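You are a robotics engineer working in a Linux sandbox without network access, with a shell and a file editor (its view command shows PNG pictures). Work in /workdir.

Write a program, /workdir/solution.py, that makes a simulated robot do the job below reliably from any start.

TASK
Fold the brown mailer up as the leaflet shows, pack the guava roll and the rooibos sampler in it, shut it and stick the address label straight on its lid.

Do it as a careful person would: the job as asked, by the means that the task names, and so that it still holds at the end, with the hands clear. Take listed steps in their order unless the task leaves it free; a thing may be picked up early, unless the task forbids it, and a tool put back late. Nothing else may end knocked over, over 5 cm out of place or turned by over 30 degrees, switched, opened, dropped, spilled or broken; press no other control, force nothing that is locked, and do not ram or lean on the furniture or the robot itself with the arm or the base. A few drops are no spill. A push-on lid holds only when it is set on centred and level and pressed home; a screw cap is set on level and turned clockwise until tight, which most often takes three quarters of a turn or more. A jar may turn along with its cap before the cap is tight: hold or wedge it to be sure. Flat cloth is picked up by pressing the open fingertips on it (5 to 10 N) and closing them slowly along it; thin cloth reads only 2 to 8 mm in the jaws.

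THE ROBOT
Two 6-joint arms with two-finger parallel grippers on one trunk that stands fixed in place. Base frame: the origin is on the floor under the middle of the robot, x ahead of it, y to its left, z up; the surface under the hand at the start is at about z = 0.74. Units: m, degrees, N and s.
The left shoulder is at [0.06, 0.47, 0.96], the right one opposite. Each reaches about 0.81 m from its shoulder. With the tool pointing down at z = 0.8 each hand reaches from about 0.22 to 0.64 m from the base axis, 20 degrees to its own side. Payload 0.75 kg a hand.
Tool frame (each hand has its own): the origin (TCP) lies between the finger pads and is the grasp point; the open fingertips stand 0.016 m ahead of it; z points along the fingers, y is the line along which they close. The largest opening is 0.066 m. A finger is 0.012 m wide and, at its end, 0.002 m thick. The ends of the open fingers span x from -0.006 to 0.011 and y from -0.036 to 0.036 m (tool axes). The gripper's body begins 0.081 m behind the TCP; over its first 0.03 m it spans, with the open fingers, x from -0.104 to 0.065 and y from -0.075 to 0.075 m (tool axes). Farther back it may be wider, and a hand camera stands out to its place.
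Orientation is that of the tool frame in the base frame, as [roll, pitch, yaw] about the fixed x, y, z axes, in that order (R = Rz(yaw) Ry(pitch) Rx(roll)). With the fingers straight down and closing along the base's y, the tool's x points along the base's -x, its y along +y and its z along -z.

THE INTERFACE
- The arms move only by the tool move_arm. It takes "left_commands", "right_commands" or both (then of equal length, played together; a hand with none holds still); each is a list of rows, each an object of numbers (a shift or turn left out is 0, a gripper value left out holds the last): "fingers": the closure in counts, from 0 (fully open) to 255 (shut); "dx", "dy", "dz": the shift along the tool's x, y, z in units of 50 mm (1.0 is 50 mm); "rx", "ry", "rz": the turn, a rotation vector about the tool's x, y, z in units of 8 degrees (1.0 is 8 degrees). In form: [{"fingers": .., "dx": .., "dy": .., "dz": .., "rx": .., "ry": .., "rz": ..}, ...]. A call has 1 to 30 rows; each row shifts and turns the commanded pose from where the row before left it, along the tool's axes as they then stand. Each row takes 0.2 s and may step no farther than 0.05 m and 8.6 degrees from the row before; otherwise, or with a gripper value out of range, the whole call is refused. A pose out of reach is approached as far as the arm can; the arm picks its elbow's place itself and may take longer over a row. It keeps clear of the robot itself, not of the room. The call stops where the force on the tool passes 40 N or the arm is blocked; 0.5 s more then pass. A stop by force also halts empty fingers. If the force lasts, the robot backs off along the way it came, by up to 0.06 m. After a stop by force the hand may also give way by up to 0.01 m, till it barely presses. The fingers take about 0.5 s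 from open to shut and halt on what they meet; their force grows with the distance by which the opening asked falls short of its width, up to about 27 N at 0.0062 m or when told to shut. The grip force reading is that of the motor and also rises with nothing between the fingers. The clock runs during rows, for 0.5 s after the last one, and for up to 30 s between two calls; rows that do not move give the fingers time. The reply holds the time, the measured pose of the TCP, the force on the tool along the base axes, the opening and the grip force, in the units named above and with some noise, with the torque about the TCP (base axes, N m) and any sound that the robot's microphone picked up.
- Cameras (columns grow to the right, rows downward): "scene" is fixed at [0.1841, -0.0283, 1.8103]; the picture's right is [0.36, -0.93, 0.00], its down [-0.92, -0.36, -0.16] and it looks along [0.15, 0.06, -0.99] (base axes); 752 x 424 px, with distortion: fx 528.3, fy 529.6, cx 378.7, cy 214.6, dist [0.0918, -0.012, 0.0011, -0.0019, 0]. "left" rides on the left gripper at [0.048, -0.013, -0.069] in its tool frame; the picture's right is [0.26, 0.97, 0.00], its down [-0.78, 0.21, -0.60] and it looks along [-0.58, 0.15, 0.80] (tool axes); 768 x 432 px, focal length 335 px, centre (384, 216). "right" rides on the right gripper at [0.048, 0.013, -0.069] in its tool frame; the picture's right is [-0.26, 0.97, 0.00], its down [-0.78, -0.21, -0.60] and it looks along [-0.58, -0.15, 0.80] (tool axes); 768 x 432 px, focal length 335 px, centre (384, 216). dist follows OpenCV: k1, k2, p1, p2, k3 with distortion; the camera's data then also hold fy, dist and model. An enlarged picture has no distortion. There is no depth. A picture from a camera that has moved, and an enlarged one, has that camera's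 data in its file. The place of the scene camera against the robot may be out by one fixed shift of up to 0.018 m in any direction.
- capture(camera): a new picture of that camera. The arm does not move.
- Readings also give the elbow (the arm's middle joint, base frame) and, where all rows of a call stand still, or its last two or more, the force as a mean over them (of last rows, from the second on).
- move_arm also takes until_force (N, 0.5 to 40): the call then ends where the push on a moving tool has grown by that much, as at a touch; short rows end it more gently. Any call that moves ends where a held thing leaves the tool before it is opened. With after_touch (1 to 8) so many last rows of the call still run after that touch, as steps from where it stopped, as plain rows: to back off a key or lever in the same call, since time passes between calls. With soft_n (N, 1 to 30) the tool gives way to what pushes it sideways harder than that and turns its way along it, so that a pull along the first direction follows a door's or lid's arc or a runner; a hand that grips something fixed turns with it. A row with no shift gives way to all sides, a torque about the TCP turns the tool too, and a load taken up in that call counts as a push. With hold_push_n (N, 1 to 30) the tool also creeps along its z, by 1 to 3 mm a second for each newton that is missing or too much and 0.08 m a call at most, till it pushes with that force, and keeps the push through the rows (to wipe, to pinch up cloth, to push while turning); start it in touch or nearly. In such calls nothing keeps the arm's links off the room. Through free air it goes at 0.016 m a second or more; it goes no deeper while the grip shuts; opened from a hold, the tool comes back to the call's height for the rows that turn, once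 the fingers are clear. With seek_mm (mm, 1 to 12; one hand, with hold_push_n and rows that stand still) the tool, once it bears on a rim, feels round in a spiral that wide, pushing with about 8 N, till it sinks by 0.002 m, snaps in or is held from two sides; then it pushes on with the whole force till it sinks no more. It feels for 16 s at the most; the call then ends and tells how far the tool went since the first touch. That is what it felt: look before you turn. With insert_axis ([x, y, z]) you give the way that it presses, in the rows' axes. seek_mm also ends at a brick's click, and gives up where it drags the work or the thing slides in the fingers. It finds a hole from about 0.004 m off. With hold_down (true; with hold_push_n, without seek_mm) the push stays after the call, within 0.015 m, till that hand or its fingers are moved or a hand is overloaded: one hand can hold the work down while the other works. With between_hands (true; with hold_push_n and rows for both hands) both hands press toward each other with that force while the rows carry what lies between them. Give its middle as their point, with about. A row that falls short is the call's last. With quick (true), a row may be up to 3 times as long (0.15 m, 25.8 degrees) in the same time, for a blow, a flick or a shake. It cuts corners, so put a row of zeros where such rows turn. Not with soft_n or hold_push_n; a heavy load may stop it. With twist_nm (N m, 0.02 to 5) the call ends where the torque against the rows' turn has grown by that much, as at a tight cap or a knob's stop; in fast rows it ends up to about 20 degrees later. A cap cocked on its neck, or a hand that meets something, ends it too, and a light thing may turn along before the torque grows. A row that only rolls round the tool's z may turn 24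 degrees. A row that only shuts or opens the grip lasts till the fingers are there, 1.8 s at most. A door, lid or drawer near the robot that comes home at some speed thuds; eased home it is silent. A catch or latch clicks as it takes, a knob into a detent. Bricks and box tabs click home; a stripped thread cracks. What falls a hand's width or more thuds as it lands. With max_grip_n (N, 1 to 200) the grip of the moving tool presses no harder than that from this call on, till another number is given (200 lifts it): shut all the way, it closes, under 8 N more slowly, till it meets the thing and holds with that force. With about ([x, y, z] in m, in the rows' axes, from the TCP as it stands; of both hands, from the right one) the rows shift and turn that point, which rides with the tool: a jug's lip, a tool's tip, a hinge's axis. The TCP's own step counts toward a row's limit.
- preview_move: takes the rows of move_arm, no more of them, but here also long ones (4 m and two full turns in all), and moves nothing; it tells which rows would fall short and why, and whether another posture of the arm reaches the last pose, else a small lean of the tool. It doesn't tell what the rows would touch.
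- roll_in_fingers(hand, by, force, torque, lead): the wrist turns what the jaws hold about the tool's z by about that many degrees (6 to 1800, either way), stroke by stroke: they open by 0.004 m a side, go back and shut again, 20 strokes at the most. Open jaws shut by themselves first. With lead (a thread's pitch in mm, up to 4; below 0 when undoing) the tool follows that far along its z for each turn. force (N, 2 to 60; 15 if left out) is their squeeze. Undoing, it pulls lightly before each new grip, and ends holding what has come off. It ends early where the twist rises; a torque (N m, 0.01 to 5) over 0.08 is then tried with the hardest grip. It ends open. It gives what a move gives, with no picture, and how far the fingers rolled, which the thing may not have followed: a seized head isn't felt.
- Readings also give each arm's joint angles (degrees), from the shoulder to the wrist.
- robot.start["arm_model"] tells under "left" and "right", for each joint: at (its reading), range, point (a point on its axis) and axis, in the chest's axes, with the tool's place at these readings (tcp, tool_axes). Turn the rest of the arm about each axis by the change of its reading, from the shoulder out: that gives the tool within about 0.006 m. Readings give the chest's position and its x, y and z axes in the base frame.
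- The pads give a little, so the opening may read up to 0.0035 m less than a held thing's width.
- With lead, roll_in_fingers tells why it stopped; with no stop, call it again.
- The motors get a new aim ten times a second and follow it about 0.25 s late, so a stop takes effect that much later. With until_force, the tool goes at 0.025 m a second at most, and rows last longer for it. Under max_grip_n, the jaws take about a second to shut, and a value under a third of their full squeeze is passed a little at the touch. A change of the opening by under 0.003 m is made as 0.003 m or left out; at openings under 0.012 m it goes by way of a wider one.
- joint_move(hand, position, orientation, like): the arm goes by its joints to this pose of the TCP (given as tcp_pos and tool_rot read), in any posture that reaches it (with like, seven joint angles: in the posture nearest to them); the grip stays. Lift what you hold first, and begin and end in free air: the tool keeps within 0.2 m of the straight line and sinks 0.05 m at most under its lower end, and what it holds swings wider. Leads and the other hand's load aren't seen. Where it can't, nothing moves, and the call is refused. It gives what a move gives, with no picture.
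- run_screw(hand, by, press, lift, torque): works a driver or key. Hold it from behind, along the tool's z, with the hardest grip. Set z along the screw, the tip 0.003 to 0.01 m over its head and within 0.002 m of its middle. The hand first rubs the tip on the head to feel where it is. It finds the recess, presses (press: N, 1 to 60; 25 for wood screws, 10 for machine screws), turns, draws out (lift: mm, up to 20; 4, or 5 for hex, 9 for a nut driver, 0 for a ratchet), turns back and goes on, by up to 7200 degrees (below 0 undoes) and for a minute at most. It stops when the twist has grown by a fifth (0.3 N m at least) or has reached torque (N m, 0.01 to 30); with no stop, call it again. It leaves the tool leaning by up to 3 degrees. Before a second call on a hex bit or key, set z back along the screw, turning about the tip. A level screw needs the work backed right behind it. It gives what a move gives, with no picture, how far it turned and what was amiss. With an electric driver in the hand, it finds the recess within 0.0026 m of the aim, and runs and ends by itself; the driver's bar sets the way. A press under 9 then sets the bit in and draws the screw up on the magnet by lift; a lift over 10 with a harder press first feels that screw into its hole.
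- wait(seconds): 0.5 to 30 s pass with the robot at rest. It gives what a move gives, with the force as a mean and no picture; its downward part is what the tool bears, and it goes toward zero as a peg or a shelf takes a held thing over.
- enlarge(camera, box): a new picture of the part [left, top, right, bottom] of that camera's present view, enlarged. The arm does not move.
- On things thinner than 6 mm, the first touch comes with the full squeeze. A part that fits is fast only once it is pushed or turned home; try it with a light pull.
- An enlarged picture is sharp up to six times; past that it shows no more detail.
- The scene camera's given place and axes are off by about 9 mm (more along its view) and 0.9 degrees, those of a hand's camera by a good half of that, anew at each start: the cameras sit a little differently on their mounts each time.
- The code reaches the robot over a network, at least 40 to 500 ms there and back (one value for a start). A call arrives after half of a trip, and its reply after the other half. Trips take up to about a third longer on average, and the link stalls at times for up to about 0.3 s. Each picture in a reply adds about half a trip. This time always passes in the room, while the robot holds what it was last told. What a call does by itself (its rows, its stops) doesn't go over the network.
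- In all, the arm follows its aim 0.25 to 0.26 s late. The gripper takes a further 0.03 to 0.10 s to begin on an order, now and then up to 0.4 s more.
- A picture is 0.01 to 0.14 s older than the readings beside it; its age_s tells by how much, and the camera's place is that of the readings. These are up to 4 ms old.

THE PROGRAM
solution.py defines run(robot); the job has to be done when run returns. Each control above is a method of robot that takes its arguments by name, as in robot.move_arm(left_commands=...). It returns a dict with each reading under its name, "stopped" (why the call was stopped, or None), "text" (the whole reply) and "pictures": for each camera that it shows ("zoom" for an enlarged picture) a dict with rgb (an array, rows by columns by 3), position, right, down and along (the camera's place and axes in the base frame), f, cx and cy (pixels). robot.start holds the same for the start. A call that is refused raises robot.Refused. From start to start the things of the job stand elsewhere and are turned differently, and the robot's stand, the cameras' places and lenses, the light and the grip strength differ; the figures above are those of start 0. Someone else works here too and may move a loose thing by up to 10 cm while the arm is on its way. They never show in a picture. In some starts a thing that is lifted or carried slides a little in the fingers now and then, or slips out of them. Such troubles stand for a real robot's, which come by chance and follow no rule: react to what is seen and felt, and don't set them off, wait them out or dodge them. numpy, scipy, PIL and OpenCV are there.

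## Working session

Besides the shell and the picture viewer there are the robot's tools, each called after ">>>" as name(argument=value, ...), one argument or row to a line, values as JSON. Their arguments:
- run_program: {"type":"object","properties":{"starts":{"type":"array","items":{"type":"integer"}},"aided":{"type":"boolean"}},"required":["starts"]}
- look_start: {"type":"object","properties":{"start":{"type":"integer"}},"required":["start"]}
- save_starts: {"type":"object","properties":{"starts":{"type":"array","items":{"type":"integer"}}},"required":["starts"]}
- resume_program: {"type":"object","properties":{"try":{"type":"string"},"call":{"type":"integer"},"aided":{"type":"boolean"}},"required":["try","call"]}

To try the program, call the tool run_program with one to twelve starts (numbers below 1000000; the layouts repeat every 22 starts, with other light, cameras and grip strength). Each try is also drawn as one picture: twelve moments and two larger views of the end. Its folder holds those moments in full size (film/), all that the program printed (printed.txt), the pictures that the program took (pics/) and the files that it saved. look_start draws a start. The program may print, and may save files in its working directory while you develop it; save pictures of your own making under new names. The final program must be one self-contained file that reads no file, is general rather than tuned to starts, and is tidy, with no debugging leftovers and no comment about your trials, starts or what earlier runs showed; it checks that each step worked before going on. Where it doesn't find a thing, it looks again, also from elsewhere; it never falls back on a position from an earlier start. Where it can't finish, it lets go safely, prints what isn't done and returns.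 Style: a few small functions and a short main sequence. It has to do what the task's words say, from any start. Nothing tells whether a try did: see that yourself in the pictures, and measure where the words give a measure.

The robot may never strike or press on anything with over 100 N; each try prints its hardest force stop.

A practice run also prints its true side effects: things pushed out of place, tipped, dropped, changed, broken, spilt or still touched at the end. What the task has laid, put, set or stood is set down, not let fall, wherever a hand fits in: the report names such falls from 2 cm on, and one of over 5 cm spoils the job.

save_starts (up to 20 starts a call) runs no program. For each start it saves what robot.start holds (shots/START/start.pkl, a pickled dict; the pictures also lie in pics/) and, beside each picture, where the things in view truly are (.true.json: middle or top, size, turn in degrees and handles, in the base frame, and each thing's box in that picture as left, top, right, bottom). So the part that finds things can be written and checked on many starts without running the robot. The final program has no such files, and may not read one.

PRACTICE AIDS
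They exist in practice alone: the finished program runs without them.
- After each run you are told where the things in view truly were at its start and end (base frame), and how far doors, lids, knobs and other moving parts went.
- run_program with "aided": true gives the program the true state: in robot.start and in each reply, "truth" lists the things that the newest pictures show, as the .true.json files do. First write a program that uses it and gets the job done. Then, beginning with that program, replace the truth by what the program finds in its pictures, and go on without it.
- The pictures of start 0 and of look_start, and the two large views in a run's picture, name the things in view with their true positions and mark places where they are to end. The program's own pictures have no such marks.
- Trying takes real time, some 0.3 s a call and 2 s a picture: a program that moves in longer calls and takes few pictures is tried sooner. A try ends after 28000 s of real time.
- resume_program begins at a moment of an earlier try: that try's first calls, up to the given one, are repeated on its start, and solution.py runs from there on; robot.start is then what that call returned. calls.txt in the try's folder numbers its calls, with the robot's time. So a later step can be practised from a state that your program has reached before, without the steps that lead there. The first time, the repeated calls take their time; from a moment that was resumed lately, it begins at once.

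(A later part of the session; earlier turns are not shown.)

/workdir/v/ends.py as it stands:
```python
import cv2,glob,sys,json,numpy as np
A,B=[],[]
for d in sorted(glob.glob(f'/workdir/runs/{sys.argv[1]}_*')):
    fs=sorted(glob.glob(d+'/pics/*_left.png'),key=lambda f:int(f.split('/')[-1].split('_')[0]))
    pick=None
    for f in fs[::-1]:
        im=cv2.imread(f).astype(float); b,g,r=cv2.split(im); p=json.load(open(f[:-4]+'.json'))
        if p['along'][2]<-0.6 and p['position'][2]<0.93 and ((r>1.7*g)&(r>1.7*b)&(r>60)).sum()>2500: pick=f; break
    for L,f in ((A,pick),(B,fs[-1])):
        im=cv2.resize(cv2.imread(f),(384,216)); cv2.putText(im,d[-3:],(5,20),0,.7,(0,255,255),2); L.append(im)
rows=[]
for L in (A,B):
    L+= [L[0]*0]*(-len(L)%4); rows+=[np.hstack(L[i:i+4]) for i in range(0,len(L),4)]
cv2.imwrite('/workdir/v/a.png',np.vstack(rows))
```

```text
truly, at the start (base frame, m): brown mailer middle [0.325, -0.013, 0.741], turned -91.0 degrees; guava roll middle [0.374, 0.287, 0.748], turned 177.0 degrees; brown mailer inside top [0.329, -0.013, 0.743], turned -91.0 degrees; rooibos sampler middle [0.407, 0.42, 0.749], turned 110.0 degrees; address label middle [0.282, -0.319, 0.815], turned -119.0 degrees; brown mailer left inner wall middle [0.329, 0.175, 0.741], turned to 0.0 degrees (shut 90.0, open 0.0); brown mailer left wall top middle [0.329, 0.143, 0.741], turned to 0.0 degrees (shut 90.0, open 0.0); brown mailer left outer wall middle [0.328, 0.11, 0.741], turned to -0.0 degrees (shut 90.0, open 0.0); brown mailer left front ear middle [0.243, 0.104, 0.741], turned to -0.0 degrees (shut 90.0, open 0.0); brown mailer left back ear middle [0.412, 0.1, 0.741], turned to 0.0 degrees (shut 90.0, open 0.0); brown mailer front wall middle [0.239, -0.011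, 0.741], turned to 0.0 degrees (shut 90.0, open 0.0); brown mailer right front ear middle [0.238, -0.126, 0.741], turned to -0.0 degrees (shut 90.0, open 0.0); brown mailer right outer wall middle [0.322, -0.136, 0.741], turned to -0.0 degrees (shut 90.0, open 0.0); brown mailer right wall top middle [0.322, -0.169, 0.741], turned to 0.0 degrees (shut 90.0, open 0.0); brown mailer back wall middle [0.411, -0.015, 0.741], turned to -0.0 degrees (shut 90.0, open 0.0); brown mailer right back ear middle [0.407, -0.13, 0.741], turned to 0.0 degrees (shut 90.0, open 0.0)
truly, at the end (base frame, m): brown mailer middle [0.408, 0.014, 0.741], turned -91.0 degrees; address label middle [0.406, 0.018, 0.801], turned -92.0 degrees; label feeder middle [0.319, -0.34, 0.777], turned -119.0 degrees; brown mailer left wall top middle [0.41, 0.104, 0.801], turned to 89.9 degrees (shut 90.0, open 0.0); brown mailer right wall top middle [0.405, -0.076, 0.8], turned to 90.8 degrees (shut 90.0, open 0.0); brown mailer left outer wall middle [0.41, 0.107, 0.771], turned to 89.5 degrees (shut 90.0, open 0.0); brown mailer right outer wall middle [0.405, -0.08, 0.771], turned to 89.5 degrees (shut 90.0, open 0.0); brown mailer left front ear middle [0.378, 0.105, 0.77], turned to 89.5 degrees (shut 90.0, open 0.0); brown mailer right front ear middle [0.374, -0.075, 0.77], turned to 89.5 degrees (shut 90.0, open 0.0); brown mailer left inner wall middle [0.41, 0.1, 0.772], turned to 89.4 degrees (shut 90.0, open 0.0); brown mailer right inner wall middle [0.405, -0.072, 0.771], turned to 88.5 degrees (shut 90.0, open 0.0); brown mailer left lid wing middle [0.41, 0.091, 0.778], turned to 103.2 degrees (shut 90.0, open 0.0); brown mailer right lid wing middle [0.406, -0.063, 0.778], turned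 to 103.2 degrees (shut 90.0, open 0.0); brown mailer lid middle [0.408, 0.014, 0.799], turned to 90.6 degrees (shut 90.0, open 0.0); brown mailer tuck flap middle [0.354, 0.015, 0.771], turned to 89.0 degrees (shut 90.0, open 0.0); brown mailer front wall middle [0.351, 0.015, 0.771], turned to 89.4 degrees (shut 90.0, open 0.0)
truly, parts that move: brown mailer left inner wall turns from 90 (shut) to 0 (open) degrees: 0 at the start, 0 to 102.4 on the way, 89.4 at the end; brown mailer left wall top turns from 90 (shut) to 0 (open) degrees: 0 at the start, 0 to 94.4 on the way, 89.9 at the end; brown mailer left outer wall turns from 90 (shut) to 0 (open) degrees: -0 at the start, -0 to 90.6 on the way, 89.5 at the end; brown mailer left front ear turns from 90 (shut) to 0 (open) degrees: -0 at the start, -12.1 to 155.3 on the way, 89.5 at the end; brown mailer left back ear turns from 90 (shut) to 0 (open) degrees: 0 at the start, -10.3 to 153.8 on the way, 89.5 at the end; brown mailer front wall turns from 90 (shut) to 0 (open) degrees: 0 at the start, 0 to 142.2 on the way, 89.4 at the end; brown mailer right front ear turns from 90 (shut) to 0 (open) degrees: -0 at the start, -12.1 to 155 on the way, 89.5 at the end; brown mailer right outer wall turns from 90 (shut) to 0 (open) degrees: -0 at the start, -0 to 90.5 on the way, 89.5 at the end
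The mailer is folded, packed, shut and labelled.

start 374: the program ran to its end; ended at 1097 s after 591 calls; force stops 0; side effects: none; picture: runs/111_start374/film.png
truly, at the start (base frame, m): brown mailer middle [0.295, 0.048, 0.741], turned -63.0 degrees; guava roll middle [0.387, 0.362, 0.748], turned -71.0 degrees; brown mailer inside top [0.299, 0.05, 0.743], turned -63.0 degrees; rooibos sampler middle [0.238, 0.34, 0.749], turned -42.0 degrees; address label middle [0.528, -0.259, 0.815], turned -108.0 degrees; brown mailer right outer wall middle [0.351, -0.061, 0.741], turned to -0.0 degrees (shut 90.0, open 0.0); brown mailer right wall top middle [0.366, -0.091, 0.741], turned to 0.0 degrees (shut 90.0, open 0.0); brown mailer right back ear middle [0.423, -0.016, 0.741], turned to 0.0 degrees (shut 90.0, open 0.0); brown mailer right inner wall middle [0.38, -0.119, 0.741], turned to 0.0 degrees (shut 90.0, open 0.0); brown mailer right front ear middle [0.272, -0.092, 0.741], turned to -0.0 degrees (shut 90.0, open 0.0); brown mailer back wall middle [0.372, 0.087, 0.741], turned to -0.0 degrees (shut 90.0, open 0.0); brown mailer front wall middle [0.219, 0.01, 0.741], turned to 0.0 degrees (shut 90.0, open 0.0); brown mailer right lid wing middle [0.495, 0.033, 0.741], turned to 0.0 degrees (shut 90.0, open 0.0); brown mailer lid middle [0.448, 0.125, 0.741], turned to -0.0 degrees (shut 90.0, open 0.0); dryer leaflet middle [0.662, 0.338, 0.873], turned 101.0 degrees; brown mailer left outer wall middle [0.24, 0.158, 0.741], turned to -0.0 degrees (shut 90.0, open 0.0)
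truly, at the end (base frame, m): brown mailer middle [0.418, 0.044, 0.741], turned -91.0 degrees; address label middle [0.418, 0.045, 0.801], turned -91.0 degrees; brown mailer left wall top middle [0.42, 0.134, 0.801], turned to 85.1 degrees (shut 90.0, open 0.0); brown mailer right wall top middle [0.417, -0.046, 0.801], turned to 89.8 degrees (shut 90.0, open 0.0); brown mailer left outer wall middle [0.42, 0.138, 0.771], turned to 89.5 degrees (shut 90.0, open 0.0); brown mailer right outer wall middle [0.417, -0.049, 0.771], turned to 89.5 degrees (shut 90.0, open 0.0); brown mailer left front ear middle [0.388, 0.135, 0.77], turned to 89.5 degrees (shut 90.0, open 0.0); brown mailer left inner wall middle [0.419, 0.131, 0.772], turned to 94.2 degrees (shut 90.0, open 0.0); brown mailer right front ear middle [0.385, -0.046, 0.77], turned to 89.5 degrees (shut 90.0, open 0.0); brown mailer right inner wall middle [0.417, -0.042, 0.772], turned to 89.5 degrees (shut 90.0, open 0.0); brown mailer left lid wing middle [0.42, 0.121, 0.778], turned to 103.2 degrees (shut 90.0, open 0.0); brown mailer right lid wing middle [0.417, -0.033, 0.778], turned to 103.2 degrees (shut 90.0, open 0.0); label feeder middle [0.568, -0.272, 0.777], turned -108.0 degrees; brown mailer lid middle [0.419, 0.044, 0.799], turned to 90.5 degrees (shut 90.0, open 0.0); brown mailer tuck flap middle [0.364, 0.045, 0.772], turned to 89.0 degrees (shut 90.0, open 0.0); brown mailer front wall middle [0.361, 0.045, 0.771], turned to 89.4 degrees (shut 90.0, open 0.0)
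truly, parts that move: brown mailer right outer wall turns from 90 (shut) to 0 (open) degrees: -0 at the start, -0 to 90.5 on the way, 89.5 at the end; brown mailer right wall top turns from 90 (shut) to 0 (open) degrees: 0 at the start, -0.2 to 99.3 on the way, 89.8 at the end; brown mailer right back ear turns from 90 (shut) to 0 (open) degrees: 0 at the start, -9 to 153.8 on the way, 89.5 at the end; brown mailer right inner wall turns from 90 (shut) to 0 (open) degrees: 0 at the start, 0 to 110 on the way, 89.5 at the end; brown mailer right front ear turns from 90 (shut) to 0 (open) degrees: -0 at the start, -9.5 to 159.7 on the way, 89.5 at the end; brown mailer back wall turns from 90 (shut) to 0 (open) degrees: -0 at the start, -0 to 92 on the way, 91 at the end; brown mailer front wall turns from 90 (shut) to 0 (open) degrees: 0 at the start, 0 to 140.9 on the way, 89.4 at the end; brown mailer right lid wing turns from 90 (shut) to 0 (open) degrees: 0 at the start, -1.1 to 172 on the way, 103.2 at the end
The mailer is folded, packed, shut and labelled.

start 375: the program ran to its end; ended at 1280 s after 721 calls; force stops 0; side effects: none; picture: runs/111_start375/film.png
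truly, at the start (base frame, m): brown mailer middle [0.311, -0.003, 0.741], turned -95.0 degrees; guava roll middle [0.492, 0.204, 0.748], turned -67.0 degrees; brown mailer inside top [0.315, -0.003, 0.743], turned -95.0 degrees; rooibos sampler middle [0.326, 0.305, 0.749], turned -117.0 degrees; address label middle [0.241, -0.46, 0.815], turned -96.0 degrees; brown mailer left inner wall middle [0.326, 0.184, 0.741], turned to 0.0 degrees (shut 90.0, open 0.0); brown mailer left wall top middle [0.323, 0.152, 0.741], turned to 0.0 degrees (shut 90.0, open 0.0); brown mailer left back ear middle [0.404, 0.105, 0.741], turned to 0.0 degrees (shut 90.0, open 0.0); brown mailer left outer wall middle [0.321, 0.119, 0.741], turned to -0.0 degrees (shut 90.0, open 0.0); brown mailer left lid wing middle [0.49, 0.086, 0.741], turned to 0.0 degrees (shut 90.0, open 0.0); brown mailer right outer wall middle [0.301, -0.126, 0.741], turned to -0.0 degrees (shut 90.0, open 0.0); brown mailer right wall top middle [0.298, -0.159, 0.741], turned to 0.0 degrees (shut 90.0, open 0.0); brown mailer right back ear middle [0.386, -0.124, 0.741], turned to 0.0 degrees (shut 90.0, open 0.0); brown mailer right inner wall middle [0.296, -0.191, 0.741], turned to 0.0 degrees (shut 90.0, open 0.0); brown mailer left front ear middle [0.235, 0.118, 0.741], turned to -0.0 degrees (shut 90.0, open 0.0); brown mailer right front ear middle [0.217, -0.111, 0.741], turned to -0.0 degrees (shut 90.0, open 0.0)
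truly, at the end (base frame, m): address label middle [0.27, -0.457, 0.815], turned -104.0 degrees; brown mailer left wall top middle [0.41, 0.109, 0.801], turned to 87.3 degrees (shut 90.0, open 0.0); brown mailer right wall top middle [0.406, -0.072, 0.801], turned to 89.6 degrees (shut 90.0, open 0.0); brown mailer left outer wall middle [0.41, 0.112, 0.771], turned to 89.5 degrees (shut 90.0, open 0.0); brown mailer left front ear middle [0.378, 0.109, 0.77], turned to 89.5 degrees (shut 90.0, open 0.0); brown mailer left inner wall middle [0.41, 0.105, 0.772], turned to 92.0 degrees (shut 90.0, open 0.0); brown mailer right outer wall middle [0.406, -0.075, 0.771], turned to 89.5 degrees (shut 90.0, open 0.0); brown mailer left lid wing middle [0.41, 0.095, 0.777], turned to 103.3 degrees (shut 90.0, open 0.0); white plug middle [0.388, 0.418, 0.746], turned 168.0 degrees; brown mailer right front ear middle [0.374, -0.071, 0.77], turned to 89.5 degrees (shut 90.0, open 0.0); brown mailer right inner wall middle [0.406, -0.068, 0.772], turned to 89.7 degrees (shut 90.0, open 0.0); brown mailer right lid wing middle [0.406, -0.059, 0.777], turned to 103.2 degrees (shut 90.0, open 0.0); blue plug middle [0.325, 0.46, 0.746], turned 168.0 degrees; brown mailer lid middle [0.408, 0.018, 0.798], turned to 91.0 degrees (shut 90.0, open 0.0); label feeder middle [0.31, -0.467, 0.777], turned -106.0 degrees; brown mailer front wall middle [0.351, 0.02, 0.771], turned to 89.1 degrees (shut 90.0, open 0.0)
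truly, parts that move: brown mailer left inner wall turns from 90 (shut) to 0 (open) degrees: 0 at the start, -1.6 to 110.5 on the way, 92 at the end; brown mailer left wall top turns from 90 (shut) to 0 (open) degrees: 0 at the start, 0 to 93.9 on the way, 87.3 at the end; brown mailer left back ear turns from 90 (shut) to 0 (open) degrees: 0 at the start, -8.8 to 153 on the way, 89.5 at the end; brown mailer left outer wall turns from 90 (shut) to 0 (open) degrees: -0 at the start, -0 to 90.5 on the way, 89.5 at the end; brown mailer left lid wing turns from 90 (shut) to 0 (open) degrees: 0 at the start, -3.4 to 172 on the way, 103.3 at the end; brown mailer right outer wall turns from 90 (shut) to 0 (open) degrees: -0 at the start, -0 to 90.4 on the way, 89.5 at the end; brown mailer right wall top turns from 90 (shut) to 0 (open) degrees: 0 at the start, -0.2 to 99.4 on the way, 89.6 at the end; brown mailer right back ear turns from 90 (shut) to 0 (open) degrees: 0 at the start, -8.8 to 155.1 on the way, 89.5 at the end
Trying to stick the label on: the fingers do not have the label
Trying to stick the label on: the fingers do not have the label
Trying to stick the label on: the fingers do not have the label
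Trying to stick the label on: the fingers do not have the label
Trying to stick the label on: the fingers do not have the label
Not done: stick the label on

start 376: the program ran to its end; ended at 1313 s after 605 calls; force stops 0; side effects: none; picture: runs/111_start376/film.png
truly, at the start (base frame, m): brown mailer middle [0.355, -0.009, 0.741], turned -117.0 degrees; guava roll middle [0.417, 0.327, 0.748], turned 60.0 degrees; brown mailer inside top [0.359, -0.011, 0.743], turned -117.0 degrees; rooibos sampler middle [0.297, 0.241, 0.749], turned -104.0 degrees; address label middle [0.305, -0.417, 0.815], turned -74.0 degrees; brown mailer left front ear middle [0.333, 0.132, 0.741], turned to -0.0 degrees (shut 90.0, open 0.0); brown mailer left inner wall middle [0.442, 0.158, 0.741], turned to 0.0 degrees (shut 90.0, open 0.0); brown mailer right outer wall middle [0.299, -0.119, 0.741], turned to -0.0 degrees (shut 90.0, open 0.0); brown mailer right wall top middle [0.284, -0.148, 0.741], turned to 0.0 degrees (shut 90.0, open 0.0); brown mailer left wall top middle [0.427, 0.129, 0.741], turned to 0.0 degrees (shut 90.0, open 0.0); brown mailer right back ear middle [0.378, -0.15, 0.741], turned to 0.0 degrees (shut 90.0, open 0.0); brown mailer right inner wall middle [0.269, -0.176, 0.741], turned to 0.0 degrees (shut 90.0, open 0.0); brown mailer left outer wall middle [0.412, 0.1, 0.741], turned to -0.0 degrees (shut 90.0, open 0.0); brown mailer right front ear middle [0.227, -0.072, 0.741], turned to -0.0 degrees (shut 90.0, open 0.0); brown mailer right lid wing middle [0.46, -0.18, 0.741], turned to 0.0 degrees (shut 90.0, open 0.0); brown mailer back wall middle [0.432, -0.049, 0.741], turned to -0.0 degrees (shut 90.0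, open 0.0)
truly, at the end (base frame, m): brown mailer middle [0.42, 0.019, 0.741], turned -92.0 degrees; address label middle [0.422, 0.019, 0.801], turned -91.0 degrees; brown mailer left wall top middle [0.423, 0.11, 0.801], turned to 89.7 degrees (shut 90.0, open 0.0); brown mailer right wall top middle [0.418, -0.071, 0.8], turned to 90.8 degrees (shut 90.0, open 0.0); brown mailer left outer wall middle [0.423, 0.113, 0.771], turned to 89.5 degrees (shut 90.0, open 0.0); brown mailer right outer wall middle [0.418, -0.074, 0.771], turned to 89.5 degrees (shut 90.0, open 0.0); brown mailer left inner wall middle [0.423, 0.106, 0.772], turned to 89.6 degrees (shut 90.0, open 0.0); brown mailer left lid wing middle [0.423, 0.096, 0.778], turned to 103.2 degrees (shut 90.0, open 0.0); brown mailer right front ear middle [0.386, -0.07, 0.77], turned to 89.5 degrees (shut 90.0, open 0.0); brown mailer right inner wall middle [0.418, -0.067, 0.771], turned to 88.5 degrees (shut 90.0, open 0.0); label feeder middle [0.345, -0.405, 0.777], turned -74.0 degrees; brown mailer right lid wing middle [0.418, -0.058, 0.778], turned to 103.2 degrees (shut 90.0, open 0.0); brown mailer lid middle [0.421, 0.019, 0.799], turned to 90.4 degrees (shut 90.0, open 0.0); white plug middle [0.274, 0.466, 0.746], turned -179.0 degrees; brown mailer tuck flap middle [0.367, 0.021, 0.772], turned to 89.2 degrees (shut 90.0, open 0.0); brown mailer front wall middle [0.364, 0.021, 0.771], turned to 89.4 degrees (shut 90.0, open 0.0)
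truly, parts that move: brown mailer left front ear turns from 90 (shut) to 0 (open) degrees: -0 at the start, -12.4 to 153.3 on the way, 89.5 at the end; brown mailer left inner wall turns from 90 (shut) to 0 (open) degrees: 0 at the start, -1.6 to 103.6 on the way, 89.6 at the end; brown mailer right outer wall turns from 90 (shut) to 0 (open) degrees: -0 at the start, -0 to 90.5 on the way, 89.5 at the end; brown mailer right wall top turns from 90 (shut) to 0 (open) degrees: 0 at the start, -0.5 to 99.2 on the way, 90.8 at the end; brown mailer left wall top turns from 90 (shut) to 0 (open) degrees: 0 at the start, 0 to 93 on the way, 89.7 at the end; brown mailer right back ear turns from 90 (shut) to 0 (open) degrees: 0 at the start, -10.2 to 154.9 on the way, 89.5 at the end; brown mailer right inner wall turns from 90 (shut) to 0 (open) degrees: 0 at the start, -0.4 to 102.4 on the way, 88.5 at the end; brown mailer left outer wall turns from 90 (shut) to 0 (open) degrees: -0 at the start, -0 to 90.6 on the way, 89.5 at the end
Trying to lay the mailer square: the mailer does not come along
The mailer is folded, packed, shut and labelled.
```

```bash
cd /workdir && cmp solution.py old/solution_built_110.py && echo same && python v/ends.py 111 && ls runs/111_start375 && tail -30 runs/111_start375/printed.txt && ls runs/111_start375/pics | tail -40
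```

```text
same
calls.txt
film
film.png
pics
printed.txt
solution.py
Trying to stick the label on: the fingers do not have the label
Trying to stick the label on: the fingers do not have the label
Trying to stick the label on: the fingers do not have the label
Trying to stick the label on: the fingers do not have the label
Trying to stick the label on: the fingers do not have the label
Not done: stick the label on
695_right.json
695_right.png
697_right.json
697_right.png
712_left.json
712_left.png
713_zoom.json
713_zoom.png
716_left.json
716_left.png
717_zoom.json
717_zoom.png
720_left.json
720_left.png
721_zoom.json
721_zoom.png
731_left.json
731_left.png
732_right.json
732_right.png
733_zoom.json
733_zoom.png
735_zoom.json
735_zoom.png
736_right.json
736_right.png
739_right.json
739_right.png
754_left.json
754_left.png
755_zoom.json
755_zoom.png
758_left.json
758_left.png
759_zoom.json
759_zoom.png
762_left.json
762_left.png
763_zoom.json
763_zoom.png
```

```bash
cd /workdir && cat src/i_label.py src/z_main.py
```

```text
# ---------------------------------------------------------------- the label

LABEL = Thing("address label", RIGHT, [(white_looks, block(60, 82, 75, 75.2)),
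                                       (dark_looks, placed(pose(42 * Y), block(120, 118, 0, 75)))], range(-48, 49, 6))
DABBING = inward(LEFT, -10, 35)
LAID_LABEL = Thing("address label", LEFT, [(pale_looks, block(60, 82, 60.5, 60.7))], range(-32, 33, 4))


def label_plane(v, height, pitch=26):
    return pose((0, v, height), spin(-X * pitch))


def label_grip(v, height, gap, pitch=72, off=(0, 0, 0)):
    """Fingers pitched down toward the label's front end, the nearer one's tip at v; off is the label's slip in them."""
    fingers = tip_at((0, 0, 0), tool_axes(Y, X), gap, -Z)
    return label_plane(v, height, pitch) @ inverse(flat_pose(*off)) @ fingers, gap


def hanging_label(at, droop):
    """A label that is held by its front end, as strips each of which droops a little more."""
    strips = []
    for _ in range(4):
        strips += placed(at @ pose(-10.25 * Y), block(60, 20.5, 0, 0.2))
        at = at @ pose(R=spin(-X * droop)) @ pose(20.5 * Y)
    return strips


def push_feeder_back(b):
    """Pushes the label's feeder a little farther off where the arm has no room between it and the robot."""
    at = b.places[LABEL]
    from_shoulder = np.linalg.norm((carry(at, -110 * Y) - b.arms[RIGHT].shoulder)[:2])
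    by = min(max(BODY_FRONT + 50 - carry(at, -41 * Y)[0], 133 - from_shoulder), b.feeder_leeway)
    if by > 13:
        beside = at @ pose(-46 * X)
        b.fly({RIGHT: moved(pose(40 * X), label_grip(-25, 135, OPEN))}, beside)
        b.go({RIGHT: [label_grip(-25, height, OPEN, 75) for height in (95, 75)]}, beside, stride=10, rest=1)
        b.settle(RIGHT)
        b.feeder_leeway -= by
        push = [(-25, 62), (-17, 62), (-12, 65), (-7, 66), (by - 10, 66)]
        b.go({RIGHT: [label_grip(v, height, OPEN, 75) for v, height in push]}, beside, stride=2)
        b.go({RIGHT: [label_grip(by - 25, height, OPEN, 75) for height in (66, 135)]}, beside, stride=10)
        b.find(LABEL)


def peel_label(b):
    """Turns up the end of the label that overhangs its feeder, pinches it and peels the label off."""
    push_feeder_back(b)
    b.fly({RIGHT: moved(pose(40 * X), label_grip(-45, 135, OPEN))}, b.places[LABEL])
    b.expect_unmoved(LABEL)
    at = b.places[LABEL]
    b.go({RIGHT: [label_grip(-48, 95, OPEN), label_grip(-48, 75, OPEN)]}, at, stride=10, rest=1)
    b.settle(RIGHT)
    b.go({RIGHT: label_grip(-48, 60, OPEN)}, at, stride=1.8, until_force=25)
    turn_up = [(-40, 60, OPEN), (-33, 75, OPEN), (-29, 80, OPEN), (-22, 83, OPEN), (-23, 82, 13)]
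    b.guide({RIGHT: [label_grip(*numbers) for numbers in turn_up]}, at, Stop, stride=1.8)
    b.jaws(RIGHT, 0)
    b.guide({RIGHT: [label_grip(-15, 114, 0), label_grip(5, 160, 0)]}, at, Stop, stride=5)


def take_label(b):
    """Peels the label off; where it has already left its feeder, it clings to a finger and is pinched again."""
    try:
        b.find(LABEL)
    except Trouble:
        b.jaws(RIGHT, 0)
        b.fly({RIGHT: label_grip(5, 160, 0)}, b.places[LABEL])
    else:
        peel_label(b)


def label_slip(b):
    """Holds the label over the lid and sees how it sits in the fingers: its shift and its turn."""
    b.go({RIGHT: label_grip(-20, 135, 0, 26)}, stride=15, rest=1)
    b.settle(RIGHT)
    for place in ((110, 25, 190), (135, 60, 170), (140, -20, 200)):
        b.fly({LEFT: stance(LEFT, *place, 0, 0, 0)})
        b.go({RIGHT: label_grip(-20, 125, 0, 26)}, stride=5, rest=2)
        held = b.where(RIGHT) @ inverse(label_grip(0, 0, 0, 0)[0])
        x, _, seen = fit([b.hand_view(LEFT), b.scene_view(b.box, 260, 200)], pale_looks,
                         lambda x: hanging_label(held @ flat_pose(*x[:3]), 5 + x[3]), (8, 8, 8, 4), 3)
        if seen > 0.5:
            return x[:3]
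    raise Trouble("the fingers do not have the label")


def dab(b, places):
    """Presses the label onto the lid at these places along it, and stays on the last."""
    for v in places:
        b.go({LEFT: [pose(10 * Z) @ inverse(b.box) @ b.arms[LEFT].goal, (tip_at((0, v, 70), DABBING), 0)]}, stride=15)
        b.go({LEFT: tip_at((0, v, 60), DABBING)}, stride=3, push=-5 * Z)


def lay_label(b):
    """Lays the label's far end on the lid and dabs it down before the fingers let go of the near end."""
    take_label(b)
    off = label_slip(b)
    b.go({RIGHT: [label_grip(v, height, 0, 26, off) for v, height in ((-16, 92), (-19, 78), (-21, 66))]}, stride=3)
    b.places[LAID_LABEL] = b.box
    b.fly({LEFT: (tip_at((-40, 30, 110), DABBING), 0)})
    dab(b, (34, 23, 12))
    b.go({RIGHT: label_grip(-21, 66, 16, 26, off)}, rest=1)
    b.guide({RIGHT: [label_grip(-45, 70, 16, 26, off), label_grip(-62, 85, 16, 26, off)]}, stride=3)
    b.lift(RIGHT, 70)
    b.stand_by(RIGHT)
    b.look()


def stick_label(b):
    """Lays the label on the lid and dabs it down while the other hand keeps the lid shut."""
    b.look()
    if apart(b.box, square_place(b)) > 28:
        drag(b, square_place(b), {s: vec(s * 70, 0, 61) for s in SIDES}, 40)
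        b.look()
    if LAID_LABEL not in b.places:
        lay_label(b)
    press_lid(b)
    dab(b, (2, -8, -18, -27, -36))
    b.let_go(LEFT)
    leave_lid(b)
    seat_lid(b)
    del b.places[LAID_LABEL]
    if not b.spot(LAID_LABEL, b.box, (42, 30), b.scene_view(b.box, 260, 200), least=0.35):
        raise Trouble("the label is not on the lid")
    if abs(yaw_of(inverse(b.box) @ b.places[LAID_LABEL])) > 6:
        raise Trouble("the label is askew")
# ---------------------------------------------------------------- the job

def make_room(b):
    """Finds the loose things, and lays a pack aside where it is in the way of the folding."""
    b.find(LABEL)
    for thing in (GUAVA, ROOIBOS):
        if folding_clearance(thing, b.find(thing)) < 3:
            lay_aside(b, thing)


STEPS = [
    ("find the mailer", Bench.survey, FIRST_SURVEY),
    ("find the other things and make room", make_room),
    ("lay the mailer square", square_up),
    ("measure the mailer", Bench.survey, SECOND_SURVEY),
    ("raise the back wall", raise_back_wall),
    ("raise the front wall", raise_front_wall),
    ("fold the left side", fold_side, LEFT),
    ("make room on the right", shift, SIDE_STAGE[RIGHT]),
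    ("fold the right side", fold_side, RIGHT),
    ("set the tray between the hands", shift, PACKING_STAGE),
    ("pack the guava roll", pack, GUAVA, 9, 3, 19),
    ("pack the rooibos sampler", pack, ROOIBOS, 16, 20, 23),
    ("fold the flap and the wings", fold_lid_edges),
    ("shut the lid", shut_lid),
    ("stick the label on", stick_label),
]


def attempt(b, what, step, *details):
    """Tries a step up to five times, with the hands drawn clear after each failure."""
    for _ in range(5):
        try:
            step(b, *details)
            return True
        except (Trouble, b.robot.Refused) as trouble:
            print(f"Trying to {what}: {trouble}")
        for side in SIDES * 2:
            with suppress(Trouble, b.robot.Refused):
                b.let_go(side)
    return False


def run(robot):
    bench = Bench(robot)
    for done, step in enumerate(STEPS):
        if not attempt(bench, *step):
            print("Not done:", "; ".join(what for what, *_ in STEPS[done:]))
            return
    print("The mailer is folded, packed, shut and labelled.")
```

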